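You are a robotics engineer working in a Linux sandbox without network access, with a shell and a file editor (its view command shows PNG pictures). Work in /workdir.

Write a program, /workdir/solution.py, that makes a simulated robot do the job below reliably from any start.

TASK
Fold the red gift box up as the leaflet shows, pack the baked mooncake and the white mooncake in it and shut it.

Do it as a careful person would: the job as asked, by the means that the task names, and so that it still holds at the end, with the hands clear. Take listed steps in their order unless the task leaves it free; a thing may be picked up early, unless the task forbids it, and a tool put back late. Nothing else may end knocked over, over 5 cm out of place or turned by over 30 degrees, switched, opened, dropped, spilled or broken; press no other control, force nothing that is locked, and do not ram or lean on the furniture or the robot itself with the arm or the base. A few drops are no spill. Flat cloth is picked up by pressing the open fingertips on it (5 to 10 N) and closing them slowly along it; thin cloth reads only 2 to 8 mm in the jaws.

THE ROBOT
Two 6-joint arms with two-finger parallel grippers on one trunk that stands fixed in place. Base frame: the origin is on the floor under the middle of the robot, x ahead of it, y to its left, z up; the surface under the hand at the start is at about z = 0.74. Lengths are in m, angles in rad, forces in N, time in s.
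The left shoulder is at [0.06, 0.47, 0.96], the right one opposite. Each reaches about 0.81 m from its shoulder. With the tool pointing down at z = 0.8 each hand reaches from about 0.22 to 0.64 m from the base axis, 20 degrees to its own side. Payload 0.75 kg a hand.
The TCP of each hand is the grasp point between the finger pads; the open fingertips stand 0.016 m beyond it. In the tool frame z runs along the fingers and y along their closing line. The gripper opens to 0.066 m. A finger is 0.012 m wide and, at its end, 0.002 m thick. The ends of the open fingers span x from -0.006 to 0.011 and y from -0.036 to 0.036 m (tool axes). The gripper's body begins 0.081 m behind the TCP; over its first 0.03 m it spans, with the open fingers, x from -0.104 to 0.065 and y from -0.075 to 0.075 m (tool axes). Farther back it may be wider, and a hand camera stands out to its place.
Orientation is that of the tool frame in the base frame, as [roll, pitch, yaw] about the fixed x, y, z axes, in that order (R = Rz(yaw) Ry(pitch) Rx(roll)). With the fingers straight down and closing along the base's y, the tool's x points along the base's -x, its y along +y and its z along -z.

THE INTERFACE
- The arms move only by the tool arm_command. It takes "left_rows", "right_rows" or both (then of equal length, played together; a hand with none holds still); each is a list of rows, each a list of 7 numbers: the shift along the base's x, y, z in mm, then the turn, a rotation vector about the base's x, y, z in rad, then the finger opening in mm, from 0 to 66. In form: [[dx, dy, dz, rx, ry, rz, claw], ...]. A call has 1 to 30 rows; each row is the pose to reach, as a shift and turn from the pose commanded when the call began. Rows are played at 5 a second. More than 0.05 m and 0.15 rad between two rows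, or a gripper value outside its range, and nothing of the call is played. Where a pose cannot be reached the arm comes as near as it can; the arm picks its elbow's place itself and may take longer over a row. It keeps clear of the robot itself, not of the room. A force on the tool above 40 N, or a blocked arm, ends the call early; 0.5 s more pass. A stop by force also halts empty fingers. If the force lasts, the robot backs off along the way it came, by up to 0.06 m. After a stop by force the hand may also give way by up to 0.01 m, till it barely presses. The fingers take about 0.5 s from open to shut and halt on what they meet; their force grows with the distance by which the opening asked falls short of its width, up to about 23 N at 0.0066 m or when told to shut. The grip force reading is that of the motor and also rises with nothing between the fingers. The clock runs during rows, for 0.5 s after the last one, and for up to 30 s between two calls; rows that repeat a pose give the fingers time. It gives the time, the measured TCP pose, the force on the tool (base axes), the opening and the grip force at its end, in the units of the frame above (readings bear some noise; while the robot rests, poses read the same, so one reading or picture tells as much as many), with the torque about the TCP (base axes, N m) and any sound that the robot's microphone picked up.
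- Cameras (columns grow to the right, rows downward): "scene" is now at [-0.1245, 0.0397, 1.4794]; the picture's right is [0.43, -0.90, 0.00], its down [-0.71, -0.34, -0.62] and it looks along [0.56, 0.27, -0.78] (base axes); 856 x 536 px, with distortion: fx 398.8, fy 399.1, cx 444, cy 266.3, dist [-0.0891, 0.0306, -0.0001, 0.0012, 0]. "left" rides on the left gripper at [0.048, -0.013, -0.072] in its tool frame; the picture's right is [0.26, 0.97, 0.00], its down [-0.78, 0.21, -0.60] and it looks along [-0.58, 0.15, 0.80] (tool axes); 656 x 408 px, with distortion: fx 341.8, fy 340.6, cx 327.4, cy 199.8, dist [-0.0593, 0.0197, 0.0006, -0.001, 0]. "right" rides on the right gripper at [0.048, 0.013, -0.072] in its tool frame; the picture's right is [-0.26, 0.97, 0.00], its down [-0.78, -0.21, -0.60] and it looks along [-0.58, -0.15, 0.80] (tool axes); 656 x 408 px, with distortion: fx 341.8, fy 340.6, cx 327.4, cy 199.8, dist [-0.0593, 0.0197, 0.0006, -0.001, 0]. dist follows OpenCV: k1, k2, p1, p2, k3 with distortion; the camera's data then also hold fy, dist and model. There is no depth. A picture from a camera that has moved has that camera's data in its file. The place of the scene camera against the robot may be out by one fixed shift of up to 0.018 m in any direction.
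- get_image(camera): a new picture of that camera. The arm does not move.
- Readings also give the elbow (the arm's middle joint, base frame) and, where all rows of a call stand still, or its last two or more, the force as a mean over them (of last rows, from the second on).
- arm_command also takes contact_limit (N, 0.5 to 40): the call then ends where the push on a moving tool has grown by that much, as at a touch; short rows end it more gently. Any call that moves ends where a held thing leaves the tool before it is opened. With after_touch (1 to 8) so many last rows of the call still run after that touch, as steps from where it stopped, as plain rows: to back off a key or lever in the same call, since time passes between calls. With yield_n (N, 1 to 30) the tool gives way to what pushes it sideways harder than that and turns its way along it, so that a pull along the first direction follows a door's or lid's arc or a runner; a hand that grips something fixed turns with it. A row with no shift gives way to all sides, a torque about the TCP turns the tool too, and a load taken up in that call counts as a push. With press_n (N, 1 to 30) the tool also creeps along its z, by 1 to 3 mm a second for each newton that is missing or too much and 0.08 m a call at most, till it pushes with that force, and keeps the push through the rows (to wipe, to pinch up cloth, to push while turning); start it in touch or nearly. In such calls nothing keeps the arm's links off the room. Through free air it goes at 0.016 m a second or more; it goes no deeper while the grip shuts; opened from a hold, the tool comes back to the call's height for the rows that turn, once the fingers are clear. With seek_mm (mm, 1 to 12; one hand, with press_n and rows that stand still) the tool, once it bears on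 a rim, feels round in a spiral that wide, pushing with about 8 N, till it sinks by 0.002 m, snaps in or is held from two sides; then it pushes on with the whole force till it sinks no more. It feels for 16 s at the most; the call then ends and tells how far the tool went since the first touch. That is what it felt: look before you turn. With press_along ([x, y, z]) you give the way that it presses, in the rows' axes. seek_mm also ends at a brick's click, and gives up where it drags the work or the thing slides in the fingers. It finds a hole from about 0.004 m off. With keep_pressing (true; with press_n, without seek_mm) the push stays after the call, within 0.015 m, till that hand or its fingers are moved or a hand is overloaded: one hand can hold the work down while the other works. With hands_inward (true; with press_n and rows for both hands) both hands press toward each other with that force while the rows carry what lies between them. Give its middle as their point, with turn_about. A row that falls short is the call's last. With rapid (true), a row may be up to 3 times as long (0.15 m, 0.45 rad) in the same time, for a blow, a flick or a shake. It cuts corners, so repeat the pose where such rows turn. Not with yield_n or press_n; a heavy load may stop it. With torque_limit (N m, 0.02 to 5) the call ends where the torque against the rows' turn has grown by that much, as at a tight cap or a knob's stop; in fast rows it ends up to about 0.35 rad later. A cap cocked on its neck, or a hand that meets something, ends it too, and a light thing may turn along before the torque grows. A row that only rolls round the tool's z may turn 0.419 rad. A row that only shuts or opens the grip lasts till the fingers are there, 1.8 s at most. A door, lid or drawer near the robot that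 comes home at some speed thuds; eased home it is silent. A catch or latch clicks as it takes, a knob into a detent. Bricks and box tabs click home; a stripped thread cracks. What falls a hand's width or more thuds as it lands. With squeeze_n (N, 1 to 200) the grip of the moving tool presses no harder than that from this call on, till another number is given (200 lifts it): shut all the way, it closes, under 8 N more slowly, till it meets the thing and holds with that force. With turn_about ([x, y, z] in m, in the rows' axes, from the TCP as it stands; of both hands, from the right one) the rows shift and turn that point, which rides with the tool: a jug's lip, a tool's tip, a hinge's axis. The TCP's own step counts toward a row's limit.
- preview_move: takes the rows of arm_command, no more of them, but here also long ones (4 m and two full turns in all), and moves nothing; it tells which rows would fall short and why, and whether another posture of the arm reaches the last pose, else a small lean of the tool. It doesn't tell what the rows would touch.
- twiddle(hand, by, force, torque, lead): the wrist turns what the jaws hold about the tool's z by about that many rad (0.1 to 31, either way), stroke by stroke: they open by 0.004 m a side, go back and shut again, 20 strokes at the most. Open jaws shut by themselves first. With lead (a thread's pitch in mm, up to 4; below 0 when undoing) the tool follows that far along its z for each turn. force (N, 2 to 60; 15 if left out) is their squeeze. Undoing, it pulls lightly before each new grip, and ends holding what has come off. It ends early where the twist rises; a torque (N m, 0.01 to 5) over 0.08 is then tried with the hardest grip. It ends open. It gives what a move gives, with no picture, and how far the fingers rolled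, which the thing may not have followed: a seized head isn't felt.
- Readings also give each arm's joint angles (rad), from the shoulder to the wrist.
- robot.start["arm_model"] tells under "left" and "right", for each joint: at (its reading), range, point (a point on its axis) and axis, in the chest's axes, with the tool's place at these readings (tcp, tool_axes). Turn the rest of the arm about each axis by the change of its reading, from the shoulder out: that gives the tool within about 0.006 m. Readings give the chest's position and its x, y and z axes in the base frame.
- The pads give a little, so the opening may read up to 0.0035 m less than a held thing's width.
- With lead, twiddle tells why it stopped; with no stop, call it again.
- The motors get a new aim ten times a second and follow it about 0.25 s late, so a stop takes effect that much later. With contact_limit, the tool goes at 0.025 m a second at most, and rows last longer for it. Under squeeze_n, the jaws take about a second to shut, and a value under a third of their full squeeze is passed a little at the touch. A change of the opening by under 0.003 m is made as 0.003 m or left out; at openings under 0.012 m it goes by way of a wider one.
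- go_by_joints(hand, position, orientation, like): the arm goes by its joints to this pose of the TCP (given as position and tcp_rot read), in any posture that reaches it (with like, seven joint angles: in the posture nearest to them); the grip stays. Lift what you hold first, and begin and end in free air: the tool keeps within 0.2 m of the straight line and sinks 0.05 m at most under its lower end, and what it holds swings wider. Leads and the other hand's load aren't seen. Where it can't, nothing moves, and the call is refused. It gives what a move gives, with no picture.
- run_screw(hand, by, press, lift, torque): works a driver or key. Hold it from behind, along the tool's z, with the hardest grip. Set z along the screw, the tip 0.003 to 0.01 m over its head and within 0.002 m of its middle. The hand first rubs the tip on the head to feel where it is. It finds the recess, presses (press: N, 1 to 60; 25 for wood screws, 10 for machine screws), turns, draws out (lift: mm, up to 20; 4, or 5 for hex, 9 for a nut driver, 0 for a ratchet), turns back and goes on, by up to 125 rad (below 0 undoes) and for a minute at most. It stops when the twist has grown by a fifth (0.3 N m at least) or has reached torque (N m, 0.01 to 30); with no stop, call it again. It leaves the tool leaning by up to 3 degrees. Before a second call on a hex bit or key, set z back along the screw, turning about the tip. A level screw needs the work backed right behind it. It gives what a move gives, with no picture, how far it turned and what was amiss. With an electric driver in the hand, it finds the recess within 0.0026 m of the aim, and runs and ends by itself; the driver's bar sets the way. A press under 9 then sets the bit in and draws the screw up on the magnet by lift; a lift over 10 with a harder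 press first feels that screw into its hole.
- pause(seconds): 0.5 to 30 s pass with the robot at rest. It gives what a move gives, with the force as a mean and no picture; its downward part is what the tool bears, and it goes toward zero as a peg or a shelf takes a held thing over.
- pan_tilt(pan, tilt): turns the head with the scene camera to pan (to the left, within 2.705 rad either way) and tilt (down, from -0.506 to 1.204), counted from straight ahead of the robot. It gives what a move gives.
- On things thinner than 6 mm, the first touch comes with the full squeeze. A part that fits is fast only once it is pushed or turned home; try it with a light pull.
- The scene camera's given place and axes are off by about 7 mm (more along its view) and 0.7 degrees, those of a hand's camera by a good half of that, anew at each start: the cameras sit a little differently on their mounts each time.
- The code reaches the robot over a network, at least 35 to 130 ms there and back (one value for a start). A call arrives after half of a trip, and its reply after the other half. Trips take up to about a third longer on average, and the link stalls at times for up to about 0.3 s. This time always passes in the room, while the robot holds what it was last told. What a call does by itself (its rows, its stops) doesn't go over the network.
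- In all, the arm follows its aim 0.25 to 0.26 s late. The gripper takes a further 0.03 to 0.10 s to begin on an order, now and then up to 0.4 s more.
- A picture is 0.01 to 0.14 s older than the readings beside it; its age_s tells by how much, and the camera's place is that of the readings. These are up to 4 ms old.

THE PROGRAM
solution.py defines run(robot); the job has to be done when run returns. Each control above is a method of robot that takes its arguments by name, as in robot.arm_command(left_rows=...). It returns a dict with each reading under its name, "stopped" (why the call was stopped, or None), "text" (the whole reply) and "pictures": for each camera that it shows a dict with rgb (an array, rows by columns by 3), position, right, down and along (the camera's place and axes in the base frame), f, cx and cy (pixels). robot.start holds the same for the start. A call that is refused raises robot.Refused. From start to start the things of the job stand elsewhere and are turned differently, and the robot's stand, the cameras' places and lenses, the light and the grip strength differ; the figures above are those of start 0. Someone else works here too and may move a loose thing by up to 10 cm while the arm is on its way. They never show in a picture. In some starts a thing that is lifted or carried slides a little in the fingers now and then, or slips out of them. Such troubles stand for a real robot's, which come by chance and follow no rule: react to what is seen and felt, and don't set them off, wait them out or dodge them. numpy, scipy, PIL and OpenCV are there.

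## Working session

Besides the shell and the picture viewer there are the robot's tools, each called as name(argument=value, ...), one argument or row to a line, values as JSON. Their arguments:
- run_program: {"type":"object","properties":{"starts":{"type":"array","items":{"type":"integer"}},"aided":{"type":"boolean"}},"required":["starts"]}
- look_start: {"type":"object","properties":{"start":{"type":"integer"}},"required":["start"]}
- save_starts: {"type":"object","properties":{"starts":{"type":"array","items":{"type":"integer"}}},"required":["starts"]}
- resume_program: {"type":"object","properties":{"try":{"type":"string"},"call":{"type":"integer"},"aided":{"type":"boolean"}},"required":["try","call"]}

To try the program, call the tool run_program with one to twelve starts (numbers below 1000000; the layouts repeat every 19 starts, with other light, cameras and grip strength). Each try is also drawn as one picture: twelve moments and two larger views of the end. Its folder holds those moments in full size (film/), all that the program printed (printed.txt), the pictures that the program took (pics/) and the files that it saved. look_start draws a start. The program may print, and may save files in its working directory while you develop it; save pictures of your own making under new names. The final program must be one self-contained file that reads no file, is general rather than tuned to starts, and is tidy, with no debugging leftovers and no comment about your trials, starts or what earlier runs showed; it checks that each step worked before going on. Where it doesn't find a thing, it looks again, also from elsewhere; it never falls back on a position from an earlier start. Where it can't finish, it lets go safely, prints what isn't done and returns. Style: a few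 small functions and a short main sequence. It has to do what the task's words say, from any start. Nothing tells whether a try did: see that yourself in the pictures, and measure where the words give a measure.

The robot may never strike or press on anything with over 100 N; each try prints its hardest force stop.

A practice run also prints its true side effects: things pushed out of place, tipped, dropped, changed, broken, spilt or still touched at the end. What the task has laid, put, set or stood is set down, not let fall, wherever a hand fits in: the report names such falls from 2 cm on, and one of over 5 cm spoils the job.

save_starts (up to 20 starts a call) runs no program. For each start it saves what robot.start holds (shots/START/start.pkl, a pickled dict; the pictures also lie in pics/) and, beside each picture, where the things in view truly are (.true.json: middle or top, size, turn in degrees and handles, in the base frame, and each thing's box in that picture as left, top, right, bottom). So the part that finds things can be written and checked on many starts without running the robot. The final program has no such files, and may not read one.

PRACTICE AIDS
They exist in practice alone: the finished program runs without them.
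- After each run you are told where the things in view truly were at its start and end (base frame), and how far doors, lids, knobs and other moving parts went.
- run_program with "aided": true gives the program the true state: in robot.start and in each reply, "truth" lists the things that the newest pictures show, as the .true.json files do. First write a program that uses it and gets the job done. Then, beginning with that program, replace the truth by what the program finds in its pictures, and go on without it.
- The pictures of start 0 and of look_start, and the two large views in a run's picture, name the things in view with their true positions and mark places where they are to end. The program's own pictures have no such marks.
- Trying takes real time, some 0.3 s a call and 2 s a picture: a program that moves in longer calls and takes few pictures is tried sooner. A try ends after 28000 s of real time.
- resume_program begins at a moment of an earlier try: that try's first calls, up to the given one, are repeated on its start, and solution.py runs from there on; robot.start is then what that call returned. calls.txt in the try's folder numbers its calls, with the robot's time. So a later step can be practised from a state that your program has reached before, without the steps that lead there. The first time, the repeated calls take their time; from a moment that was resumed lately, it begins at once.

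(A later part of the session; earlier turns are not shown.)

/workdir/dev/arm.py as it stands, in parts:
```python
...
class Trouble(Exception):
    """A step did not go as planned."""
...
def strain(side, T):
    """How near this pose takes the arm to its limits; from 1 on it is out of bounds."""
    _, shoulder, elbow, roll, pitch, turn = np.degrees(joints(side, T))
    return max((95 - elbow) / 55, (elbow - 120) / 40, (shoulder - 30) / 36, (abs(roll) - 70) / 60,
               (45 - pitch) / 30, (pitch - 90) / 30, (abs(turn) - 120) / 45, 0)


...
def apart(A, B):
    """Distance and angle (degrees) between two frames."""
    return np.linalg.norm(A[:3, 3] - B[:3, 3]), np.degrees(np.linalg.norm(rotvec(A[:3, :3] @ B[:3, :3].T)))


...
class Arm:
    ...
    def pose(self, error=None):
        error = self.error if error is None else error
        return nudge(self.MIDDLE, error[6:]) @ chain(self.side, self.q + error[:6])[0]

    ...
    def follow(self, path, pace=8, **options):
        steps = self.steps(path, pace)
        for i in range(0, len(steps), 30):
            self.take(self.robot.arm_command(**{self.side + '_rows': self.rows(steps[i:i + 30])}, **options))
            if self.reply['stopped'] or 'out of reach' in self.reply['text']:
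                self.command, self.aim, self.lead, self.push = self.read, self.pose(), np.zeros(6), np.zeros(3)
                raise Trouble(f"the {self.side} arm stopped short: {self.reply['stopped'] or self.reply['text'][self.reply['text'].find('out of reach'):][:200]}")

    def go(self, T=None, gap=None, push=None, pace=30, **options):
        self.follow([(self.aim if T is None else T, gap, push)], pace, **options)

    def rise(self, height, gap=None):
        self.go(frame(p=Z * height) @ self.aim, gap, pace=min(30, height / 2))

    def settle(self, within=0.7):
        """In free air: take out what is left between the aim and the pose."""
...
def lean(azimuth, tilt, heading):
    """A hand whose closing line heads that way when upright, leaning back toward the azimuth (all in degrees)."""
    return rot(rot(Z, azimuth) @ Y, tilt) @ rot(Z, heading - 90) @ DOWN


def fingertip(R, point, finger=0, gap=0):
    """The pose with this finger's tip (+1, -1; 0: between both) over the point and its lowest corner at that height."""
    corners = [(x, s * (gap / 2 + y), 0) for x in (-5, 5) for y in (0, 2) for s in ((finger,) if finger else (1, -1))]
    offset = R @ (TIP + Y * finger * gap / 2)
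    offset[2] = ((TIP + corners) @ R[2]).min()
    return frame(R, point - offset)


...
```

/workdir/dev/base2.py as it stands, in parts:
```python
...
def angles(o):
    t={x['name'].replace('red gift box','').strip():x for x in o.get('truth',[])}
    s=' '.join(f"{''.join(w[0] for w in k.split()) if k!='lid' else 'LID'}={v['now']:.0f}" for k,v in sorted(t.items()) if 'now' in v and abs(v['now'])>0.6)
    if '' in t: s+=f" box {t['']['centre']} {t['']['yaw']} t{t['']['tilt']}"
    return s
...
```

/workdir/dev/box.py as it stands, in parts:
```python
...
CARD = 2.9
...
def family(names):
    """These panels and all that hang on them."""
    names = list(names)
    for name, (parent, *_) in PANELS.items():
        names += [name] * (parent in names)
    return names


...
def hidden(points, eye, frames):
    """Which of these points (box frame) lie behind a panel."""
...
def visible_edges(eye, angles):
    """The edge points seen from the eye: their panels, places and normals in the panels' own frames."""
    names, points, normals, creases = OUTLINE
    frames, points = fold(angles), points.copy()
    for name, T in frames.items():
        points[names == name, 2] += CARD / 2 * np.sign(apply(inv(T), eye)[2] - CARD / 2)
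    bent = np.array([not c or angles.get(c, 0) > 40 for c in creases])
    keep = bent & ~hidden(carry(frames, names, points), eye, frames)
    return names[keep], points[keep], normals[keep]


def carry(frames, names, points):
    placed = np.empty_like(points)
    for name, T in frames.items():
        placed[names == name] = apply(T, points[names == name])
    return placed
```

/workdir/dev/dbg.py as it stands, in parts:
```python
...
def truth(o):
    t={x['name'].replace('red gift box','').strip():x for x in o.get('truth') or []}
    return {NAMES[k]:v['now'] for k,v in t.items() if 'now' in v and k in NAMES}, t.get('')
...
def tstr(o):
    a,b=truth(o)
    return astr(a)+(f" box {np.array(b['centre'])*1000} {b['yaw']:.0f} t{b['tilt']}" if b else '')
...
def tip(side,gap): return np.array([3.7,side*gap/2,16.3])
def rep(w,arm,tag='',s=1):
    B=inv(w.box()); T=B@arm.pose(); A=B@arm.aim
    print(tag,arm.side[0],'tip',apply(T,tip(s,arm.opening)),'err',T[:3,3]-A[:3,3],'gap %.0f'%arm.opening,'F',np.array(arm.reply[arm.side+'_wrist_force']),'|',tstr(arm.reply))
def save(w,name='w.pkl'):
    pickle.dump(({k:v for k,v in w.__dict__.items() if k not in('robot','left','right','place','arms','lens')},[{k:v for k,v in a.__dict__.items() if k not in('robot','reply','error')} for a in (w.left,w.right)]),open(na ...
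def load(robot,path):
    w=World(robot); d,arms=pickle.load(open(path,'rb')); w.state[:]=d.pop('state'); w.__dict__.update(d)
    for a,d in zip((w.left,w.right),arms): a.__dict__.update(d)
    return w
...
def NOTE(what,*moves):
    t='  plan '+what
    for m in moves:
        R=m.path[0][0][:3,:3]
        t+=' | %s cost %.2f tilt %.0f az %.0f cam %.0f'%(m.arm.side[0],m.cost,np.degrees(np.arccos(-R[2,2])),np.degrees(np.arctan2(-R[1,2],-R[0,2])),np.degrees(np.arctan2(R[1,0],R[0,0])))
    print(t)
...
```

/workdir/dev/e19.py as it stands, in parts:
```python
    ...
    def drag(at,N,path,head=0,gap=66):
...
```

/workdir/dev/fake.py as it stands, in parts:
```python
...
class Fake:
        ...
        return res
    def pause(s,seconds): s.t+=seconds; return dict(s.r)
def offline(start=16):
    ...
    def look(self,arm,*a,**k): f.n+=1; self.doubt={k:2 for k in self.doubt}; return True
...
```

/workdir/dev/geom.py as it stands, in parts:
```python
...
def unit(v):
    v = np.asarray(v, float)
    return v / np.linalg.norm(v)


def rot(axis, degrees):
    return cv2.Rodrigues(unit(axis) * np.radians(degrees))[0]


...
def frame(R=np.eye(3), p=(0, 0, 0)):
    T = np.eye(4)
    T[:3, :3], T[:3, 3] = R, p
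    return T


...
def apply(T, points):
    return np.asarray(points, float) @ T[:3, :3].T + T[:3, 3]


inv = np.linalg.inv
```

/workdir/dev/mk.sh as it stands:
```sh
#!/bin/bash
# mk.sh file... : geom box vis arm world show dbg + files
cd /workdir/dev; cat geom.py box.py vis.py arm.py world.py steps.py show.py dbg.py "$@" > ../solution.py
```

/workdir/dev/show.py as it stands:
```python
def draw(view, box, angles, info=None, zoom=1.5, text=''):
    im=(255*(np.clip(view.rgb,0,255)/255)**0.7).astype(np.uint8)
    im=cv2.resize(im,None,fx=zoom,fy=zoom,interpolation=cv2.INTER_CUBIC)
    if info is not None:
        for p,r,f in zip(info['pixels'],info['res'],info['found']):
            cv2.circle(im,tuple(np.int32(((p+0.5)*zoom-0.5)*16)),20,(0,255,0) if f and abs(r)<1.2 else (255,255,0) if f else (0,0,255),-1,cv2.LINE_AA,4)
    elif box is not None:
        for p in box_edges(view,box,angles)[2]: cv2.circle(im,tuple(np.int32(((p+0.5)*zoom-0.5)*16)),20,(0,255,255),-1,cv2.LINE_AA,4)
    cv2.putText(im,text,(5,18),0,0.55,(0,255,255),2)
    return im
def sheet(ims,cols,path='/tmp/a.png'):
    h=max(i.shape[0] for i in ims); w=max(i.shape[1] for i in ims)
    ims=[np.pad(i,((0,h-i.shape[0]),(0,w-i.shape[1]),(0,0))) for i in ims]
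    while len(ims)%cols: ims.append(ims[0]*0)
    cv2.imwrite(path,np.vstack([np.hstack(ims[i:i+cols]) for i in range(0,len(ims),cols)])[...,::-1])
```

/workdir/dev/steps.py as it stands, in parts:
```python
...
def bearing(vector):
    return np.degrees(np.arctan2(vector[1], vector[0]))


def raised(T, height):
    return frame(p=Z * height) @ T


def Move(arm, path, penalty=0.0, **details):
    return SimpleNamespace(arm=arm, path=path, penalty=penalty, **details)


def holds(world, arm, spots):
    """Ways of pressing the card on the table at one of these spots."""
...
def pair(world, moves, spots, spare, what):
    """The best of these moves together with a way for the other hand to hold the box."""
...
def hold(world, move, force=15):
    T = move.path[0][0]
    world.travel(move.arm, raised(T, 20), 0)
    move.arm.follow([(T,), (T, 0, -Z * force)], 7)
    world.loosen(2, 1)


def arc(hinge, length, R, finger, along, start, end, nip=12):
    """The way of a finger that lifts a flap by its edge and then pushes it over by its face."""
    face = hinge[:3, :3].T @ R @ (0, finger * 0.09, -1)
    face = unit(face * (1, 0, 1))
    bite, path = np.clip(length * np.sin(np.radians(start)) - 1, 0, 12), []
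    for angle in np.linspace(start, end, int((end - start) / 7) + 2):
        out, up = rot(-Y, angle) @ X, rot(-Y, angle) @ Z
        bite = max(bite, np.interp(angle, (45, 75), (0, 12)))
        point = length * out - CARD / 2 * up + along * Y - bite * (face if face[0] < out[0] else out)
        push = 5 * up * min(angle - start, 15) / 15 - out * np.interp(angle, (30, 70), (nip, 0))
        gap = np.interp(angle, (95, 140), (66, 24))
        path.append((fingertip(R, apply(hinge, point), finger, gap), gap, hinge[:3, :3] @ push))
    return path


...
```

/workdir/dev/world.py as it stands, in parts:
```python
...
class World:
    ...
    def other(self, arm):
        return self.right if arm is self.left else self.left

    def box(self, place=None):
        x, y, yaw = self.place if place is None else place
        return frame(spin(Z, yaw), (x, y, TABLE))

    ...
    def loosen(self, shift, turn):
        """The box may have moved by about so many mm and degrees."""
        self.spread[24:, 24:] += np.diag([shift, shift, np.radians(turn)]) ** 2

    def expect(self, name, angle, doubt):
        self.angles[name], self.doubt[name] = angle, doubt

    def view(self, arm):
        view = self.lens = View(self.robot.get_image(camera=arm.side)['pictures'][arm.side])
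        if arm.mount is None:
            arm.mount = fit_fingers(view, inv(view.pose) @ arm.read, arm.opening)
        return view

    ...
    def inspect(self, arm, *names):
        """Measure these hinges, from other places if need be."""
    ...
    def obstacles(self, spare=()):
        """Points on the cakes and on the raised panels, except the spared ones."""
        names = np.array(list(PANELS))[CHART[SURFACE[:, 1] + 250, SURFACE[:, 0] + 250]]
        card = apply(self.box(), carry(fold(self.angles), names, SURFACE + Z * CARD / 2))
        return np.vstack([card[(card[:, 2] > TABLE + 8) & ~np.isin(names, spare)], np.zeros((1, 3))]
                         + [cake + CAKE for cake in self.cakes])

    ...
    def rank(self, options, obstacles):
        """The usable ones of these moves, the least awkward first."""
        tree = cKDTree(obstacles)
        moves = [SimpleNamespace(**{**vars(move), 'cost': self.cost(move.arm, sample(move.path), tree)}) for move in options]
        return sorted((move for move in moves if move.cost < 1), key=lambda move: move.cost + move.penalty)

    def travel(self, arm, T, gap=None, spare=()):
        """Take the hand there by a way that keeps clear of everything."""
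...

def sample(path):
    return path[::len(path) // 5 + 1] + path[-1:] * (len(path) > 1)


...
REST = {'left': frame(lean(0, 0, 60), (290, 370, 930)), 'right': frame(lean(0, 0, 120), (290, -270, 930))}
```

resume_program(
  try="040_start16",
  call=245,
  aided=true,
)

```text
start 16: the program ran to its end; ended at 306 s after 84 calls; force stops 0; side effects: gift box is still touched; picture: runs/041_start16/film.png
truly, at the start (base frame, m): red gift box middle [0.441, 0.205, 0.741], turned -12.0 degrees; baked mooncake middle [0.414, -0.09, 0.755], turned -27.0 degrees; red gift box inside top [0.441, 0.207, 0.743], turned -12.0 degrees; white mooncake middle [0.461, -0.22, 0.755], turned -89.0 degrees; red gift box left front ear middle [0.32, 0.152, 0.741], turned to -0.0 degrees (shut 90.0, open 0.0); red gift box left side middle [0.336, 0.228, 0.741], turned to -0.0 degrees (shut 90.0, open 0.0); red gift box front wall middle [0.425, 0.13, 0.741], turned to -0.0 degrees (shut 90.0, open 0.0); red gift box wall top middle [0.419, 0.102, 0.741], turned to -0.0 degrees (shut 90.0, open 0.0); red gift box inner wall middle [0.413, 0.074, 0.741], turned to -0.0 degrees (shut 90.0, open 0.0); red gift box left back ear middle [0.353, 0.303, 0.741], turned to 0.0 degrees (shut 90.0, open 0.0); red gift box back wall middle [0.457, 0.281, 0.741], turned to -0.0 degrees (shut 90.0, open 0.0); red gift box left lid wing middle [0.381, 0.373, 0.741], turned to 0.0 degrees (shut 90.0, open 0.0); red gift box right front ear middle [0.529, 0.107, 0.741], turned to -0.0 degrees (shut 90.0, open 0.0); red gift box right side middle [0.546, 0.183, 0.741], turned to -0.0 degrees (shut 90.0, open 0.0); red gift box lid middle [0.473, 0.351, 0.741],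 turned to -0.0 degrees (shut 90.0, open 0.0); red gift box right back ear middle [0.562, 0.258, 0.741], turned to 0.0 degrees (shut 90.0, open 0.0)
truly, at the end (base frame, m): red gift box middle [0.44, 0.155, 0.741], turned -3.0 degrees; baked mooncake middle [0.414, -0.09, 0.755], turned -27.0 degrees; red gift box inside top [0.44, 0.156, 0.743], turned -3.0 degrees; white mooncake middle [0.461, -0.22, 0.755], turned -89.0 degrees; red gift box front wall middle [0.435, 0.077, 0.742], turned to 0.1 degrees (shut 90.0, open 0.0); red gift box right side middle [0.547, 0.148, 0.742], turned to 0.3 degrees (shut 90.0, open 0.0); red gift box right back ear middle [0.551, 0.225, 0.742], turned to 0.1 degrees (shut 90.0, open 0.0); red gift box wall top middle [0.434, 0.049, 0.742], turned to -0.0 degrees (shut 90.0, open 0.0); red gift box inner wall middle [0.432, 0.02, 0.742], turned to -0.0 degrees (shut 90.0, open 0.0); red gift box left front ear middle [0.328, 0.083, 0.742], turned to 0.1 degrees (shut 90.0, open 0.0); red gift box left side middle [0.333, 0.161, 0.742], turned to 0.2 degrees (shut 90.0, open 0.0); red gift box right front ear middle [0.542, 0.071, 0.742], turned to 0.1 degrees (shut 90.0, open 0.0); red gift box right lid wing middle [0.543, 0.3, 0.742], turned to 0.1 degrees (shut 90.0, open 0.0); red gift box back wall middle [0.444, 0.232, 0.741], turned to -0.0 degrees (shut 90.0, open 0.0); red gift box lid middle [0.449, 0.304, 0.742], turned to 0.0 degrees (shut 90.0, open 0.0); red gift box left back ear middle [0.338, 0.237, 0.742], turned to 0.1 degrees (shut 90.0, open 0.0)
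truly, parts that move: red gift box left front ear turns from 90 (shut) to 0 (open) degrees: -0 at the start, -0 to 0.2 on the way, 0.1 at the end; red gift box left side turns from 90 (shut) to 0 (open) degrees: -0 at the start, -0 to 10.5 on the way, 0.2 at the end; red gift box front wall turns from 90 (shut) to 0 (open) degrees: -0 at the start, -0 to 0.1 on the way, 0.1 at the end; red gift box wall top turns from 90 (shut) to 0 (open) degrees: -0 at the start, -0 to -0 on the way, -0 at the end; red gift box inner wall turns from 90 (shut) to 0 (open) degrees: -0 at the start, -0 to -0 on the way, -0 at the end; red gift box left back ear turns from 90 (shut) to 0 (open) degrees: 0 at the start, 0 to 0.1 on the way, 0.1 at the end; red gift box back wall turns from 90 (shut) to 0 (open) degrees: -0 at the start, -0 to -0 on the way, -0 at the end; red gift box left lid wing turns from 90 (shut) to 0 (open) degrees: 0 at the start, 0 to 0.1 on the way, 0.1 at the end
cmd-q [  3.7 -29.5 -13.3   0.7  -0.1]
side- 20 -1 12 1
   touch tip 50.0 -29.1 2.2|0.0 F [ 4.3 -0.7  2.3] lead [ 4.8 10.4 -7.8] cmd-q [  5.2  -7.  -11.2   8.3  -6.4]
   nip tip 49.2 -29.8 2.1|0.1 F [ 6.8 -3.2  3.4] lead [ 4.8 10.4 -7.8] cmd-q [ 15.  -11.1 -21.6  10.6 -16. ]
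   0.5 tip 47.6 -30.3 2.1|0.1 F [ 6.6 -1.9 -1.7] lead [ 4.6 -3.2 -6.9] cmd-q [ 15.  -27.7 -18.  -13.8 -15.1]
   1 tip 46.9 -30.2 3.4|0.4 F [ 3.6 -0.  -3.2] lead [  4.5 -10.4  -6.2] cmd-q [ 13.3 -32.6 -18.1  -5.8 -13.1]
   2 tip 46.3 -30.0 3.6|0.4 F [ 3.6 -0.6 -4.1] lead [  4.5 -10.4  -5.1] cmd-q [ 12.9 -35.2 -15.7  -3.5 -12.2]
   3 tip 38.4 -31.0 7.8|0.2 F [ 1.7 -0.9 -3.7] lead [  4.7 -10.4  -4.6] cmd-q [  2.1 -28.3 -10.5  -7.2  -5.6]
   4.5 tip 38.2 -30.7 8.9|0.2 F [ 0.8 -0.6 -3.6] lead [  4.8 -10.4  -5. ] cmd-q [  3.5 -28.6 -11.1  -5.5  -1.3]
   6 tip 36.8 -30.7 10.9|0.2 F [ 0.3  0.6 -5.1] lead [  4.8 -10.4  -6.8] cmd-q [  2.6 -28.   -9.1 -17.9  -3.1]
   8 tip 35.5 -30.0 12.8|0.2 F [ 1.1  0.9 -4.1] lead [  4.8 -10.4  -7.8] cmd-q [  2.7 -29.7  -5.8 -23.7  -5.1]
   10 tip 35.5 -30.0 14.7|0.2 F [ 0.   0.  -3.4] lead [  4.8 -10.4  -7.8] cmd-q [  2.9 -28.8  -7.1 -18.2  -4.2]
   13 tip 36.3 -30.2 16.5|0.2 F [ 0.3  0.3 -4.6] lead [  4.8 -10.4  -7.8] cmd-q [  4.7 -30.1  -8.5 -21.4  -1.9]
side+ -20 -1 8 1
   touch tip 51.8 30.7 1.8|0.2 F [ 5.1 -1.7 -1.9] lead [ -4.8 -10.4   7.8] cmd-q [ -8.9 -28.4  -1.8  -4.3   9.5]
   nip tip 50.2 31.0 1.6|0.2 F [11.9 -4.  -1.4] lead [ -4.8 -10.4   7.8] cmd-q [-15.7 -23.7  -0.   -5.2  16.9]
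   0.5 tip 50.5 31.2 1.8|0.2 F [13.2 -2.8 -2.3] lead [ -4.7 -10.4   7.8] cmd-q [-15.6 -26.8  -0.2  -6.1  18.3]
   1 tip 50.3 31.3 1.8|0.2 F [12.2 -1.4 -1.9] lead [ -4.7 -10.4   7.8] cmd-q [-15.6 -27.2  -1.1  -4.   19.5]
   2 tip 49.9 31.4 1.9|0.2 F [ 9.8 -2.  -2.1] lead [ -4.7 -10.4   7.8] cmd-q [-15.4 -27.6  -3.1  -5.3  20.8]
   3 tip 49.6 32.1 1.6|0.2 F [ 9.6 -1.6 -2.3] lead [ -4.7 -10.4   7.8] cmd-q [-16.1 -29.3  -3.1  -4.3  20.2]
   4.5 tip 49.3 32.3 1.7|0.2 F [11.8 -2.3 -2.8] lead [ -4.8 -10.4   7.8] cmd-q [-16.2 -31.4  -3.3  -5.   22. ]
   6 tip 48.7 32.8 2.0|0.5 F [12.  -2.2 -4.9] lead [ -4.8 -10.4   7.8] cmd-q [-16.4 -32.3  -4.5  -6.1  22.1]
   8 tip 48.9 32.8 3.5|2.0 F [11.  -1.5 -4.2] lead [ -4.8 -10.4   7.8] cmd-q [-16.7 -33.9  -2.7  -7.9  19.3]
   10 tip 48.7 33.2 4.4|3.0 F [11.2 -0.7 -4.3] lead [ -4.8 -10.4   7.8] cmd-q [-17.1 -36.6   0.4  -9.3  15.7]
   13 tip 47.5 33.3 6.1|5.0 F [11.7 -2.6 -4.8] lead [ -4.8 -10.4   7.8] cmd-q [-17.3 -38.2   0.4  -9.   16.9]
```

```bash
cd /workdir; cat runs/041_start16/printed.txt
```

```text
side- 0 -1 12 1
   touch tip 49.8 -30.5 -0.6|0.1 F [ 4.8 -3.3  1.3] lead [ 4.8 10.4 -7.8] cmd-q [  4.7  -6.6 -12.7   2.5  -2.3]
   nip tip 48.1 -30.6 -0.8|-0.0 F [ 7.1 -3.5  2.1] lead [ 4.8 10.4 -7.8] cmd-q [ 16.  -12.5 -17.    5.5 -13. ]
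   0.5 tip 48.1 -30.7 -0.7|0.1 F [ 7.2 -3.7 -1.8] lead [ 4.6 -1.3 -7.5] cmd-q [ 15.  -26.9 -17.1   5.3 -12.6]
   1 tip 47.8 -30.9 -0.6|0.2 F [ 5.2  0.3 -4.7] lead [  4.5 -10.4  -7.3] cmd-q [ 14.  -36.7 -17.1   5.5 -11.5]
   2 tip 47.9 -31.0 -0.2|0.4 F [ 4.  -0.4 -4.4] lead [  4.4 -10.4  -7.3] cmd-q [ 13.8 -38.4 -16.8   5.4 -10.1]
   3 tip 47.6 -31.0 0.8|1.6 F [ 4.6 -0.2 -3.7] lead [  4.7 -10.4  -7.8] cmd-q [ 14.5 -37.8 -17.3   5.5 -10.7]
   4.5 tip 47.6 -31.2 1.8|2.9 F [ 5.1 -1.2 -4.1] lead [  4.8 -10.4  -7.8] cmd-q [ 14.6 -39.4 -16.2   3.6 -11.8]
   6 tip 47.3 -29.9 3.5|4.1 F [ 4.1  0.4 -5.4] lead [  4.8 -10.4  -7.8] cmd-q [ 15.2 -38.4 -15.9   3.9  -9.5]
   8 tip 47.4 -30.4 4.9|6.0 F [ 4.1 -1.  -5. ] lead [  4.8 -10.4  -7.8] cmd-q [ 15.  -38.6 -17.5   5.7  -6.1]
   10 tip 47.2 -30.0 7.0|8.2 F [ 2.9  0.5 -5.3] lead [  4.8 -10.4  -7.8] cmd-q [ 15.3 -37.  -18.5   5.2  -3.8]
   13 tip 46.8 -30.1 9.1|10.5 F [ 4.6 -0.6 -5.8] lead [  4.8 -10.4  -7.8] cmd-q [ 14.4 -37.3 -20.2  10.   -1.1]
side- 0 -1 12 0
   touch tip 52.9 -30.5 -1.3|0.0 F [ 7.3 -3.9  1.5] lead [ 4.8 10.4 -7.8] cmd-q [ 12.   -6.9 -16.6  -2.9  -4.6]
   nip tip 53.1 -30.8 -1.4|0.0 F [10.6 -4.6  1.2] lead [ 4.8 10.4 -7.8] cmd-q [ 21.4 -12.1 -22.5  12.6 -16.1]
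   0.5 tip 52.8 -30.9 -1.3|0.0 F [ 9.6 -4.3 -2.2] lead [ 4.6  0.  -7.5] cmd-q [ 20.2 -24.8 -23.   14.9 -15.1]
   1 tip 52.8 -30.9 -1.3|0.0 F [10.2 -3.2 -4. ] lead [ 4.5  0.  -7.3] cmd-q [ 20.1 -26.  -22.8  14.8 -14. ]
   2 tip 52.8 -30.9 -1.3|0.0 F [ 8.6 -3.9 -4.6] lead [ 4.4  0.  -7.3] cmd-q [ 20.  -28.3 -22.8  14.5 -11.7]
   3 tip 52.8 -30.8 -1.2|0.0 F [ 8.5 -3.7 -5.9] lead [ 4.7  0.  -7.8] cmd-q [ 20.4 -30.9 -22.4  14.7 -11.3]
   4.5 tip 53.0 -31.0 -1.0|0.0 F [ 8.2 -3.4 -6. ] lead [ 4.8  0.  -7.8] cmd-q [ 20.6 -33.7 -22.6  14.4  -8.3]
   6 tip 52.6 -30.9 -1.0|0.0 F [ 6.8 -0.4 -8.8] lead [ 4.8  0.  -7.8] cmd-q [ 21.8 -37.2 -22.1  10.6  -6.6]
   8 tip 48.9 -31.5 2.0|2.0 F [ 4.6 -0.4 -4.6] lead [ 4.8  0.  -7.8] cmd-q [ 16.5 -34.5 -20.4   5.8  -3.3]
   10 tip 48.6 -30.7 3.5|3.6 F [ 4.1  0.6 -5. ] lead [ 4.8  0.  -7.8] cmd-q [ 18.  -36.  -18.5   3.7  -5.5]
   13 tip 49.1 -31.3 5.5|6.2 F [ 3.4  0.8 -5.5] lead [ 4.8  0.  -7.8] cmd-q [ 19.  -35.5 -22.3   0.5  -1.2]
side- 0 -1 18 1
   touch tip 50.6 -29.2 0.1|0.1 F [ 4.4 -3.3  0.9] lead [ 4.8 10.4 -7.8] cmd-q [  7.9  -7.6 -14.7   1.5   0.8]
   nip tip 47.1 -30.6 0.6|0.4 F [ 9.4 -4.5  1.9] lead [ 4.8 10.4 -7.8] cmd-q [ 22.5 -14.9 -21.8   7.3 -18.9]
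   0.5 tip 46.1 -30.7 0.8|0.5 F [ 6.7 -1.5 -1.8] lead [ 4.6 -1.3 -7.5] cmd-q [ 19.1 -29.  -21.9  10.5 -16. ]
   1 tip 46.0 -31.0 0.9|0.7 F [ 6.  -1.4 -4.3] lead [  4.5 -10.4  -7.3] cmd-q [ 18.6 -38.6 -22.2   4.8 -12.6]
   2 tip 45.2 -30.1 2.1|1.9 F [ 5.5 -0.6 -5.4] lead [  4.4 -10.4  -7.3] cmd-q [ 19.3 -38.3 -20.8   2.  -13.3]
   3 tip 44.9 -30.3 2.5|2.3 F [ 4.1 -0.2 -5.6] lead [  4.7 -10.4  -7.8] cmd-q [ 18.8 -39.3 -21.8   4.  -10. ]
   4.5 tip 44.6 -30.1 3.6|3.8 F [ 5.6 -0.  -5.4] lead [  4.8 -10.4  -7.8] cmd-q [ 18.8 -39.9 -21.1   4.2 -10.1]
   6 tip 44.7 -30.4 5.4|5.4 F [ 4.9 -0.8 -5.6] lead [  4.8 -10.4  -7.8] cmd-q [ 18.9 -38.8 -21.3   4.4 -10.9]
   8 tip 44.4 -30.5 7.6|7.9 F [ 5.6 -2.1 -5.6] lead [  4.8 -10.4  -7.8] cmd-q [ 18.8 -37.  -22.    3.2 -11.4]
   10 tip 34.7 -29.0 13.6|0.0 F [ 0.  -0.1 -3.3] lead [  4.8 -10.4  -7.8] cmd-q [  4.  -30.6 -11.5   1.1  -5.7]
   13 tip 34.0 -29.0 16.3|0.0 F [ 0.3 -0.4 -4.1] lead [  4.8 -10.4  -7.8] cmd-q [  3.7 -29.5 -13.3   0.7  -0.1]
side- 20 -1 12 1
   touch tip 50.0 -29.1 2.2|0.0 F [ 4.3 -0.7  2.3] lead [ 4.8 10.4 -7.8] cmd-q [  5.2  -7.  -11.2   8.3  -6.4]
   nip tip 49.2 -29.8 2.1|0.1 F [ 6.8 -3.2  3.4] lead [ 4.8 10.4 -7.8] cmd-q [ 15.  -11.1 -21.6  10.6 -16. ]
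   0.5 tip 47.6 -30.3 2.1|0.1 F [ 6.6 -1.9 -1.7] lead [ 4.6 -3.2 -6.9] cmd-q [ 15.  -27.7 -18.  -13.8 -15.1]
   1 tip 46.9 -30.2 3.4|0.4 F [ 3.6 -0.  -3.2] lead [  4.5 -10.4  -6.2] cmd-q [ 13.3 -32.6 -18.1  -5.8 -13.1]
   2 tip 46.3 -30.0 3.6|0.4 F [ 3.6 -0.6 -4.1] lead [  4.5 -10.4  -5.1] cmd-q [ 12.9 -35.2 -15.7  -3.5 -12.2]
   3 tip 38.4 -31.0 7.8|0.2 F [ 1.7 -0.9 -3.7] lead [  4.7 -10.4  -4.6] cmd-q [  2.1 -28.3 -10.5  -7.2  -5.6]
   4.5 tip 38.2 -30.7 8.9|0.2 F [ 0.8 -0.6 -3.6] lead [  4.8 -10.4  -5. ] cmd-q [  3.5 -28.6 -11.1  -5.5  -1.3]
   6 tip 36.8 -30.7 10.9|0.2 F [ 0.3  0.6 -5.1] lead [  4.8 -10.4  -6.8] cmd-q [  2.6 -28.   -9.1 -17.9  -3.1]
   8 tip 35.5 -30.0 12.8|0.2 F [ 1.1  0.9 -4.1] lead [  4.8 -10.4  -7.8] cmd-q [  2.7 -29.7  -5.8 -23.7  -5.1]
   10 tip 35.5 -30.0 14.7|0.2 F [ 0.   0.  -3.4] lead [  4.8 -10.4  -7.8] cmd-q [  2.9 -28.8  -7.1 -18.2  -4.2]
   13 tip 36.3 -30.2 16.5|0.2 F [ 0.3  0.3 -4.6] lead [  4.8 -10.4  -7.8] cmd-q [  4.7 -30.1  -8.5 -21.4  -1.9]
side+ -20 -1 8 1
   touch tip 51.8 30.7 1.8|0.2 F [ 5.1 -1.7 -1.9] lead [ -4.8 -10.4   7.8] cmd-q [ -8.9 -28.4  -1.8  -4.3   9.5]
   nip tip 50.2 31.0 1.6|0.2 F [11.9 -4.  -1.4] lead [ -4.8 -10.4   7.8] cmd-q [-15.7 -23.7  -0.   -5.2  16.9]
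   0.5 tip 50.5 31.2 1.8|0.2 F [13.2 -2.8 -2.3] lead [ -4.7 -10.4   7.8] cmd-q [-15.6 -26.8  -0.2  -6.1  18.3]
   1 tip 50.3 31.3 1.8|0.2 F [12.2 -1.4 -1.9] lead [ -4.7 -10.4   7.8] cmd-q [-15.6 -27.2  -1.1  -4.   19.5]
   2 tip 49.9 31.4 1.9|0.2 F [ 9.8 -2.  -2.1] lead [ -4.7 -10.4   7.8] cmd-q [-15.4 -27.6  -3.1  -5.3  20.8]
   3 tip 49.6 32.1 1.6|0.2 F [ 9.6 -1.6 -2.3] lead [ -4.7 -10.4   7.8] cmd-q [-16.1 -29.3  -3.1  -4.3  20.2]
   4.5 tip 49.3 32.3 1.7|0.2 F [11.8 -2.3 -2.8] lead [ -4.8 -10.4   7.8] cmd-q [-16.2 -31.4  -3.3  -5.   22. ]
   6 tip 48.7 32.8 2.0|0.5 F [12.  -2.2 -4.9] lead [ -4.8 -10.4   7.8] cmd-q [-16.4 -32.3  -4.5  -6.1  22.1]
   8 tip 48.9 32.8 3.5|2.0 F [11.  -1.5 -4.2] lead [ -4.8 -10.4   7.8] cmd-q [-16.7 -33.9  -2.7  -7.9  19.3]
   10 tip 48.7 33.2 4.4|3.0 F [11.2 -0.7 -4.3] lead [ -4.8 -10.4   7.8] cmd-q [-17.1 -36.6   0.4  -9.3  15.7]
   13 tip 47.5 33.3 6.1|5.0 F [11.7 -2.6 -4.8] lead [ -4.8 -10.4   7.8] cmd-q [-17.3 -38.2   0.4  -9.   16.9]
```

```bash
cd /workdir/dev; cat e19.py | head -50; python3 - <<'E'
s=open('steps.py').read()
a=s.index("def arc(")
s=s[:a]+'''def drag(world, goal, spots):
    """Slide the box to this place, without turning it, under a pressed fingertip."""
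    for _ in range(4):
        shift = np.r_[goal - world.place[:2], 0]
        if np.linalg.norm(shift) < 6:
            return
        moves = [Move(arm, [(frame(p=shift * share) @ move.path[0][0], 0) for share in (0, 1)], move.penalty)
                 for arm in world.arms for move in holds(world, arm, spots)]
        move = best(world, moves, world.obstacles(), 'slide the box')
        world.park(world.other(move.arm))
        hold(world, move, 13)
        move.arm.go(move.path[1][0], 0, -13 * Z, 12)
        move.arm.go(pace=7)
        move.arm.rise(60, 66)
        world.place[:2] += shift[:2]
        world.loosen(2 + np.linalg.norm(shift) / 20, 2)
        world.inspect(move.arm)
    raise Trouble('the box does not slide')


def best(world, moves, obstacles, what):
    moves = world.rank(moves, obstacles)
    if not moves:
        raise Trouble(f'no room to {what}')
    NOTE(what, moves[0])
    return moves[0]


def arc(hinge, length, R, finger, along, start, end):
    """The way of a finger that lifts a flap by its edge and then pushes it over by its face."""
    face = unit(hinge[:3, :3].T @ R @ (0, finger * 0.09, -1) * (1, 0, 1))
    bite, path = np.clip(length * np.sin(np.radians(start)) - 1, 0, 12), []
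    nip = 12 if start < 8 else 8
    for angle in np.linspace(start, end, int((end - start) / 7) + 2):
        out, up = rot(-Y, angle) @ X, rot(-Y, angle) @ Z
        bite = max(bite, np.interp(angle, (45, 75), (0, 12)))
        point = length * out - CARD / 2 * up + along * Y - bite * (face if face[0] < out[0] else out)
        push = 3 * up * min(angle - start, 10) / 10 - out * np.interp(angle, (30, 70), (nip, 0))
        gap = np.interp(angle, (95, 140), (66, 24))
        path.append((fingertip(R, apply(hinge, point), finger, gap), gap, hinge[:3, :3] @ push))
    return path


def sweeps(world, name, length, alongs, end):
    hinge, moves = world.hinge(name), []
    out, side = hinge[:3, 0], hinge[:3, 1]
    for arm, along, tilt, slant, finger in product(world.arms, alongs, (4, 10), range(-40, 41, 10), (1, -1)):
        R = rot(side, tilt) @ rot(out, slant) @ lean(0, 0, bearing(finger * out))
        if strain(arm.side, fingertip(R, hinge[:3, 3])) < 1.2:
            moves.append(Move(arm, arc(hinge, length, R, finger, along, 0, end), tilt / 25 + abs(slant) / 150,
                              how=(R, finger, along)))
    return moves


def sweep(world, arm, name, length, how, end, wait):
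    hinge, start = world.hinge(name), max(world.angles[name], 0)
    path = arc(hinge, length, *how, start, end)
    (edge, _, nip), out, down = path[0], hinge[:3, 0], -Z * 5 * (start < 8)
    arm.follow([(frame(p=12 * out + 20 * Z) @ edge, 66), (frame(p=5 * out + 3 * Z) @ edge,)], 20)
    arm.settle()
    arm.follow([(frame(p=4 * out) @ edge, 66, down), (edge, 66, down + nip / 4), (edge, 66, down + nip)], 4)
    rep(world, arm, ' bite', how[1])
    arm.follow(path[1:], 6)
    rep(world, arm, ' end', how[1])
    if wait:
        arm.robot.pause(seconds=wait)
    rest = 0.6 * (end - 9)
    back = arc(hinge, length, *how, max(rest - 8, 8), end)[::-1]
    arm.follow([(frame(p=out * 12 * i / len(back)) @ T, gap) for i, (T, gap, _) in enumerate(back)], 15)
    arm.rise(50, 66)
    world.expect(name, rest, 8)
    world.loosen(2, 1)


def crease(world, name, length, alongs, spots, end, enough, wait=8):
    """Bend a flat flap far over, so that it stays up; the other hand holds the box."""
    move, holder = pair(world, sweeps(world, name, length, alongs, end), spots, family([name]), 'fold the ' + name)
    arm = move.arm
    world.park(arm)
    hold(world, holder, 18)
    world.travel(arm, frame(p=world.hinge(name)[:3, 0] * 15 + Z * 45) @ move.path[0][0], 66)
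    world.inspect(arm)
    for _ in range(7):
        sweep(world, arm, name, length, move.how, *((38, 0) if world.angles[name] < 8 else (end, wait)))
        world.inspect(arm, name)
        print(name,'seen %.1f'%world.angles[name],tstr(arm.reply))
        if world.angles[name] > enough:
            holder.arm.rise(40)
            return
    raise Trouble(f'the {name} does not stay up')
'''
open('steps.py','w').write(s)
s=open('world.py').read()
s=s.replace('''

def sample(path):''','''
    def park(self, arm):
        if apart(arm.aim, REST[arm.side])[0] > 20:
            self.travel(arm, REST[arm.side])


def sample(path):''')
open('world.py','w').write(s)
s=open('box.py').read()
s=s.replace('''    for name, T in frames.items():
        points[names == name, 2] += CARD / 2 * np.sign(apply(inv(T), eye)[2] - CARD / 2)
    bent = np.array([not c or angles.get(c, 0) > 40 for c in creases])
    keep = bent & ~hidden(carry(frames, names, points), eye, frames)
''','''    keep = np.array([not c or angles.get(c, 0) > 40 for c in creases])
    for name, T in frames.items():
        sight = apply(inv(T), eye) - points[names == name]
        points[names == name, 2] += CARD / 2 * np.sign(sight[:, 2])
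        keep[names == name] &= abs(sight[:, 2]) > 0.12 * np.linalg.norm(sight, axis=1)
    keep &= ~hidden(carry(frames, names, points), eye, frames)
''')
open('box.py','w').write(s)
E
cat > e24.py <<'E'
def run(robot):
    w=load(robot,'/workdir/runs/040_start16/w.pkl'); a=w.left; b=w.right
    try:
        drag(w,np.array([405,125]),[(0,0),(0,30)])
        for sign,mark,wait in ((-1,'-',15),(1,'+',4)):
            crease(w,'side'+mark,50.5,(-20,0,20),[(0,-20),(0,-36),(0,-62)],141,62,wait)
    finally: save(w)
E
./mk.sh x2.py e24.py; python3 fake.py | cut -c1-150
```

```text
def toward(arm,p):
    d=SHOULDER[arm.side]-p; return np.degrees(np.arctan2(d[1],d[0]))
def calib(w,arm):
    c=w.box()[:3,3]; az=toward(arm,c); n=rot(Z,az)@X
    first=True
    for r,dz,daz,tilt,roll in ((20,200,0,5,0),(40,130,60,25,50),(30,110,-60,25,-40),(20,90,0,0,100),(40,80,0,0,-100),(30,70,0,10,0)):
        for extra in range(0,200,5):
            R=rot(rot(Z,az)@Y,min(extra,40-tilt))@lean(az+daz,tilt,az-90+roll); T=frame(R,c+n*(r+max(0,extra-40)*2)+Z*dz)
            if strain(arm.side,T)<0.8: break
        if first: arm.anchor(T); first=False
        else: arm.go(T)
        w.look(arm); arm.aim=arm.pose()
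        d=abs(joints(arm.side,arm.read)-arm.q).max()
        if d>0.01: print('joint mismatch',d)
    print(arm.side,np.degrees(arm.error[:6]),arm.error[6:9],w.place[:2],np.degrees(w.place[2]))
def run(robot):
    w=start_from_truth(robot); a=w.left; b=w.right
    b.anchor(frame(DOWN,(330,-350,980)))
    for z in (760,820,880):
      for head in (90,0):
        for x in range(300,100,-10):
            T=frame(lean(0,0,head),(x,-150,z)); 
            r=robot.preview_move(right_rows=[[*(T[:3,3]-b.command[:3,3]).tolist(),*rotvec(T[:3,:3]@b.command[:3,:3].T).tolist(),66]])
            if 'short' in r['text'] and 'none' not in r['text'][:60].lower(): break
        print(z,head,x,r['text'][:200])
    calib(w,a)
    def drag(at,N,path,head=0,gap=66):
        H=frame(lean(0,0,head),(*at,CARD+16.3))
        a.go(frame(p=Z*40)@w.box()@H,gap); w.loosen(8,5); w.look(a)
        a.go(frame(p=Z*4)@w.box()@H,gap,pace=10); a.settle()
        start=w.place.copy()
        a.go(w.box()@H,push=-Z*N,pace=3); h0=a.pose()@inv(H); F0=a.reply['left_wrist_force']
        a.follow([(w.box(start+np.array(p)*(1,1,np.pi/180))@H,None,-Z*N) for p in path],8)
        F=a.reply['left_wrist_force']; hand=a.pose()@inv(H)
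        a.rise(40); w.place[:]=start+np.array(path[-1])*(1,1,np.pi/180); w.loosen(15,10); ok=w.look(a)
        print(at,N,path[-1],'hand',hand[:3,3]-h0[:3,3],np.degrees(np.arctan2(hand[1,0],hand[0,0])-start[2]).round(1),'got',(w.place-start)*(1,1,180/np.pi),ok,F0,F,tstr(a.reply))
    drag((0,0),4,[(0,0,-20)],90)
    drag((0,0),4,[(-20,0,-10),(0,0,-20)],90)
    drag((-106,0),4,[(0,0,20)],90)
    drag((-106,78),4,[(0,0,20)],90,40)
    drag((0,0),4,[(-30,-30,0)],90)
    drag((0,0),2,[(0,40,0)],90)
    drag((0,0),10,[(0,-40,0)],90)
    save(w)
  plan slide the box | l cost 0.14 tilt 15 az 90 cam -90
  plan fold the side- | l cost 0.48 tilt 11 az 111 cam 89 | r cost 0.64 tilt 30 az -98 cam 82
 bite l tip [-120.3    1.5   -1.9] err [11.5  1.9 -2.6] gap 66 F [0.  1.  0.2] | 
 end l tip [-109.4   -1.    38. ] err [12.3 -0.5  6.3] gap 66 F [0.  1.  0.2] | 
side- seen 17.4 
 bite l tip [-119.4    0.7    1.8] err [ 8.7  1.  -2.4] gap 66 F [0.  1.  0.2] | 
 end l tip [-48.2   1.1  23.4] err [ 4.3  1.1 -4.4] gap 24 F [0.  1.  0.2] | 
side- seen 79.2 
  plan fold the side+ | l cost 0.48 tilt 20 az 79 cam -89 | r cost 0.62 tilt 30 az -148 cam 32
 bite l tip [115.   14.4  -6.9] err [-16.1  -4.9  -7.5] gap 66 F [0.  1.  0.2] | 
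 end l tip [108.5  15.9  27.4] err [-13.   -3.7  -4.8] gap 66 F [0.  1.  0.2] | 
side+ seen 17.4 
 bite l tip [117.3  15.2   1.6] err [-10.3  -4.2  -2.9] gap 66 F [0.  1.  0.2] | 
 end l tip [44.5 20.5 18.1] err [ -7.5   0.4 -10.3] gap 24 F [0.  1.  0.2] | 
side+ seen 79.2 
sim 115.2 calls 51 cpu 2.615320920944214
```

resume_program(
  try="040_start16",
  call=245,
  aided=true,
)

```text
start 16: the program crashed; ended at 346 s after 88 calls; force stops 0; side effects: gift box front is still touched; picture: runs/042_start16/film.png
truly, at the start (base frame, m): red gift box middle [0.441, 0.205, 0.741], turned -12.0 degrees; baked mooncake middle [0.414, -0.09, 0.755], turned -27.0 degrees; red gift box inside top [0.441, 0.207, 0.743], turned -12.0 degrees; white mooncake middle [0.461, -0.22, 0.755], turned -89.0 degrees; red gift box left front ear middle [0.32, 0.152, 0.741], turned to -0.0 degrees (shut 90.0, open 0.0); red gift box left side middle [0.336, 0.228, 0.741], turned to -0.0 degrees (shut 90.0, open 0.0); red gift box front wall middle [0.425, 0.13, 0.741], turned to -0.0 degrees (shut 90.0, open 0.0); red gift box wall top middle [0.419, 0.102, 0.741], turned to -0.0 degrees (shut 90.0, open 0.0); red gift box inner wall middle [0.413, 0.074, 0.741], turned to -0.0 degrees (shut 90.0, open 0.0); red gift box left back ear middle [0.353, 0.303, 0.741], turned to 0.0 degrees (shut 90.0, open 0.0); red gift box back wall middle [0.457, 0.281, 0.741], turned to -0.0 degrees (shut 90.0, open 0.0); red gift box left lid wing middle [0.381, 0.373, 0.741], turned to 0.0 degrees (shut 90.0, open 0.0); red gift box right front ear middle [0.529, 0.107, 0.741], turned to -0.0 degrees (shut 90.0, open 0.0); red gift box right side middle [0.546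, 0.183, 0.741], turned to -0.0 degrees (shut 90.0, open 0.0); red gift box lid middle [0.473, 0.351, 0.741], turned to -0.0 degrees (shut 90.0, open 0.0); red gift box right back ear middle [0.562, 0.258, 0.741], turned to 0.0 degrees (shut 90.0, open 0.0)
truly, at the end (base frame, m): red gift box middle [0.42, 0.129, 0.742], turned -5.0 degrees; baked mooncake middle [0.414, -0.09, 0.755], turned -27.0 degrees; red gift box inside top [0.42, 0.131, 0.743], turned -5.0 degrees; white mooncake middle [0.461, -0.22, 0.755], turned -89.0 degrees; red gift box front wall middle [0.413, 0.052, 0.741], turned to 0.1 degrees (shut 90.0, open 0.0); red gift box wall top middle [0.41, 0.023, 0.741], turned to 0.1 degrees (shut 90.0, open 0.0); red gift box inner wall middle [0.408, -0.005, 0.742], turned to 0.0 degrees (shut 90.0, open 0.0); red gift box left side middle [0.313, 0.139, 0.742], turned to 0.6 degrees (shut 90.0, open 0.0); red gift box left back ear middle [0.32, 0.215, 0.742], turned to 0.2 degrees (shut 90.0, open 0.0); red gift box left front ear middle [0.306, 0.061, 0.742], turned to 1.2 degrees (shut 90.0, open 0.0); red gift box right front ear middle [0.519, 0.042, 0.742], turned to 1.2 degrees (shut 90.0, open 0.0); red gift box right side middle [0.527, 0.119, 0.742], turned to 0.2 degrees (shut 90.0, open 0.0); red gift box back wall middle [0.427, 0.206, 0.742], turned to -0.2 degrees (shut 90.0, open 0.0); red gift box left lid wing middle [0.339, 0.289, 0.742], turned to 0.1 degrees (shut 90.0, open 0.0); red gift box right back ear middle [0.533, 0.196, 0.742], turned to 0.2 degrees (shut 90.0, open 0.0); red gift box lid middle [0.433, 0.278, 0.742], turned to 0.2 degrees (shut 90.0, open 0.0)
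truly, parts that move: red gift box left front ear turns from 90 (shut) to 0 (open) degrees: -0 at the start, -0 to 1.3 on the way, 1.2 at the end; red gift box left side turns from 90 (shut) to 0 (open) degrees: -0 at the start, -0 to 0.6 on the way, 0.6 at the end; red gift box front wall turns from 90 (shut) to 0 (open) degrees: -0 at the start, -0 to 0.2 on the way, 0.1 at the end; red gift box wall top turns from 90 (shut) to 0 (open) degrees: -0 at the start, -0 to 0.1 on the way, 0.1 at the end; red gift box inner wall turns from 90 (shut) to 0 (open) degrees: -0 at the start, -0 to -0 on the way, 0 at the end; red gift box left back ear turns from 90 (shut) to 0 (open) degrees: 0 at the start, 0 to 0.2 on the way, 0.2 at the end; red gift box back wall turns from 90 (shut) to 0 (open) degrees: -0 at the start, -0.2 to 0.1 on the way, -0.2 at the end; red gift box left lid wing turns from 90 (shut) to 0 (open) degrees: 0 at the start, 0 to 0.1 on the way, 0.1 at the end
0.48 tilt 11 az 110 cam 88 | r cost 0.68 tilt 30 az -98 cam 82
 bite l tip [-131.2    2.    -0.9] err [ 0.9  1.8 -2.1] gap 66 F [-7.6  4.2  3.3] |  box [409. 132. 742.] -2 t0
 end l tip [-115.     2.5   31.7] err [ 6.8  2.8 -0.3] gap 66 F [ 0.4 -0.7 -3.7] |  box [411. 132. 742.] -2 t0
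side- seen 2.6  box [411. 132. 742.] -2 t0
 bite l tip [-131.5    1.1    0.9] err [ 0.3  0.8 -1.2] gap 66 F [-7.8  4.8  2.4] |  box [411. 132. 742.] -2 t0
 end l tip [-114.5    1.5   31.1] err [7.1 1.8 0.3] gap 66 F [-0.6  0.5 -4.4] |  box [412. 131. 742.] -2 t0
side- seen 2.7  box [412. 131. 742.] -2 t0
 bite l tip [-131.3    1.2    0.6] err [ 0.6  1.1 -1.5] gap 66 F [-7.3  4.6  1.8] |  box [412. 131. 742.] -3 t0
 end l tip [-115.6    1.    30.7] err [6.  1.3 0.1] gap 66 F [-1.1 -0.4 -4.3] |  box [413. 131. 742.] -3 t0
side- seen 2.7  box [413. 131. 742.] -3 t0
 bite l tip [-131.1    2.6   -0.8] err [ 0.7  2.3 -2.9] gap 66 F [-9.2  6.3  3.6] |  box [413. 131. 742.] -3 t0
 end l tip [-114.6    2.9   30.3] err [ 7.   3.2 -0.4] gap 66 F [-0.6  0.4 -3.4] |  box [416. 130. 742.] -3 t0
side- seen 2.5  box [416. 130. 742.] -3 t0
 bite l tip [-130.4    1.7    0.1] err [ 1.5  1.6 -2. ] gap 66 F [-7.6  4.9  1.7] |  box [417. 130. 742.] -4 t0
 end l tip [-114.3    1.1   31.1] err [7.3 1.4 0.5] gap 66 F [-0.6  0.4 -4.1] |  box [418. 129. 742.] -4 t0
side- seen 2.4  box [418. 129. 742.] -4 t0
 bite l tip [-131.6    0.8    0.4] err [ 0.3  0.5 -1.7] gap 66 F [-9.4  5.3  2.3] |  box [418. 129. 742.] -4 t0
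 end l tip [-114.9    1.1   30.9] err [6.7 1.2 0.1] gap 66 F [-1.1  1.1 -3.8] |  box [419. 129. 742.] -5 t0
side- seen 2.5  box [419. 129. 742.] -5 t0
 bite l tip [-132.     0.8    1.6] err [-0.1  0.4 -0.6] gap 66 F [-8.2  4.7  1.2] |  box [419. 129. 742.] -5 t0
 end l tip [-114.     1.3   32.1] err [7.6 1.6 1.3] gap 66 F [-0.5  0.3 -2.7] |  box [420. 129. 742.] -5 t0
side- seen 2.8  box [420. 129. 742.] -5 t0
Traceback (most recent call last):
  File "solution.py", line 919, in run
    crease(w,'side'+mark,50.5,(-20,0,20),[(0,-20),(0,-36),(0,-62)],141,62,wait)
    ~~~~~~^^^^^^^^^^^^^^^^^^^^^^^^^^^^^^^^^^^^^^^^^^^^^^^^^^^^^^^^^^^^^^^^^^^^^
  File "solution.py", line 844, in crease
    raise Trouble(f'the {name} does not stay up')
<run_path>.Trouble: the side- does not stay up
```

```bash
cd /workdir/dev; cat > e25.py <<'E'
def run(robot):
    w=load(robot,'/workdir/runs/040_start16/w.pkl'); a=w.left; b=w.right
    drag(w,np.array([400,125]),[(0,0),(0,30)])
    save(w); print('saved',a.reply['time_s'])
    for gap,at in ((66,(0,0)),(0,(0,0)),(66,(-40,60))):
        T=fingertip(lean(0,0,0),apply(w.box(),(*at,CARD)),0,gap)
        a.go(raised(T,30),gap); w.look(a); a.go(raised(T,4),pace=15); a.settle()
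        for f in (0,3,6,10,15):
            a.go(T,gap,-Z*f,4); B=inv(w.box())@a.pose(); print(gap,f,apply(B,tip(1,gap))[2].round(1),apply(B,tip(-1,gap))[2].round(1),np.array(a.reply['left_wrist_force']),end=' | ')
        print(); a.rise(30,66)
    w.park(a)
    L=50.5
    hold(w,Move(b,[(fingertip(lean(-92,35,-2),apply(w.box(),(0,-38,CARD))),0)]),20)
    for name,al,sl,N,dep in (('side-',-10,0,12,2),('side-',-10,0,12,4),('side-',-10,0,12,7),('side-',-10,0,8,10)):
        t=4
        H=w.hinge(name); out,side=H[:3,0],H[:3,1]
        s=min((1,-1),key=lambda s:strain('left',fingertip(rot(side,t)@rot(out,sl)@lean(0,0,bearing(s*out)),H[:3,3])))
        R=rot(side,t)@rot(out,sl)@lean(0,0,bearing(s*out))
        def P(th,dr=0,dz=0):
            o,u=rot(-Y,th)@X,rot(-Y,th)@Z
            return fingertip(R,apply(w.hinge(name),(L+dr)*o-CARD/2*u+al*Y+Z*(dz-dep)),s,66)
        w.travel(a,P(0,8,35+dep),66); print(name,sl,s,N,dep)
        w.loosen(2,1); w.look(a)
        a.go(P(0,5,3),pace=15); a.go(P(0,5),pace=15); a.settle()
        def st(tag):
            T=inv(w.hinge(name))@a.pose(); p=apply(T,tip(s,66))
            print('  ',tag,'tip %.1f %.1f %.1f|%.1f'%(p[0],p[1],p[2]+1.45,truth(a.reply)[0].get(name,-9)),'F',H[:3,:3].T@a.reply['left_wrist_force'])
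        a.follow([(P(0),66,-out*2),(P(0),66,-out*N)],3); st('nip')
        if dep==4: w.view(a)
        for th in (2,5,8,11,14):
            a.follow([(P(th),66,-out*N)],40); st(th)
        a.go(P(5,10,3+dep),pace=10)
E
./mk.sh x2.py e25.py; sed -i 's/    def pause(s/    def get_image(s,camera): return s.start\n    def pause(s/' fake.py; python3 fake.py | tail -1
```

```text
sim 99.9999999999999 calls 96 cpu 0.8493995666503906
```

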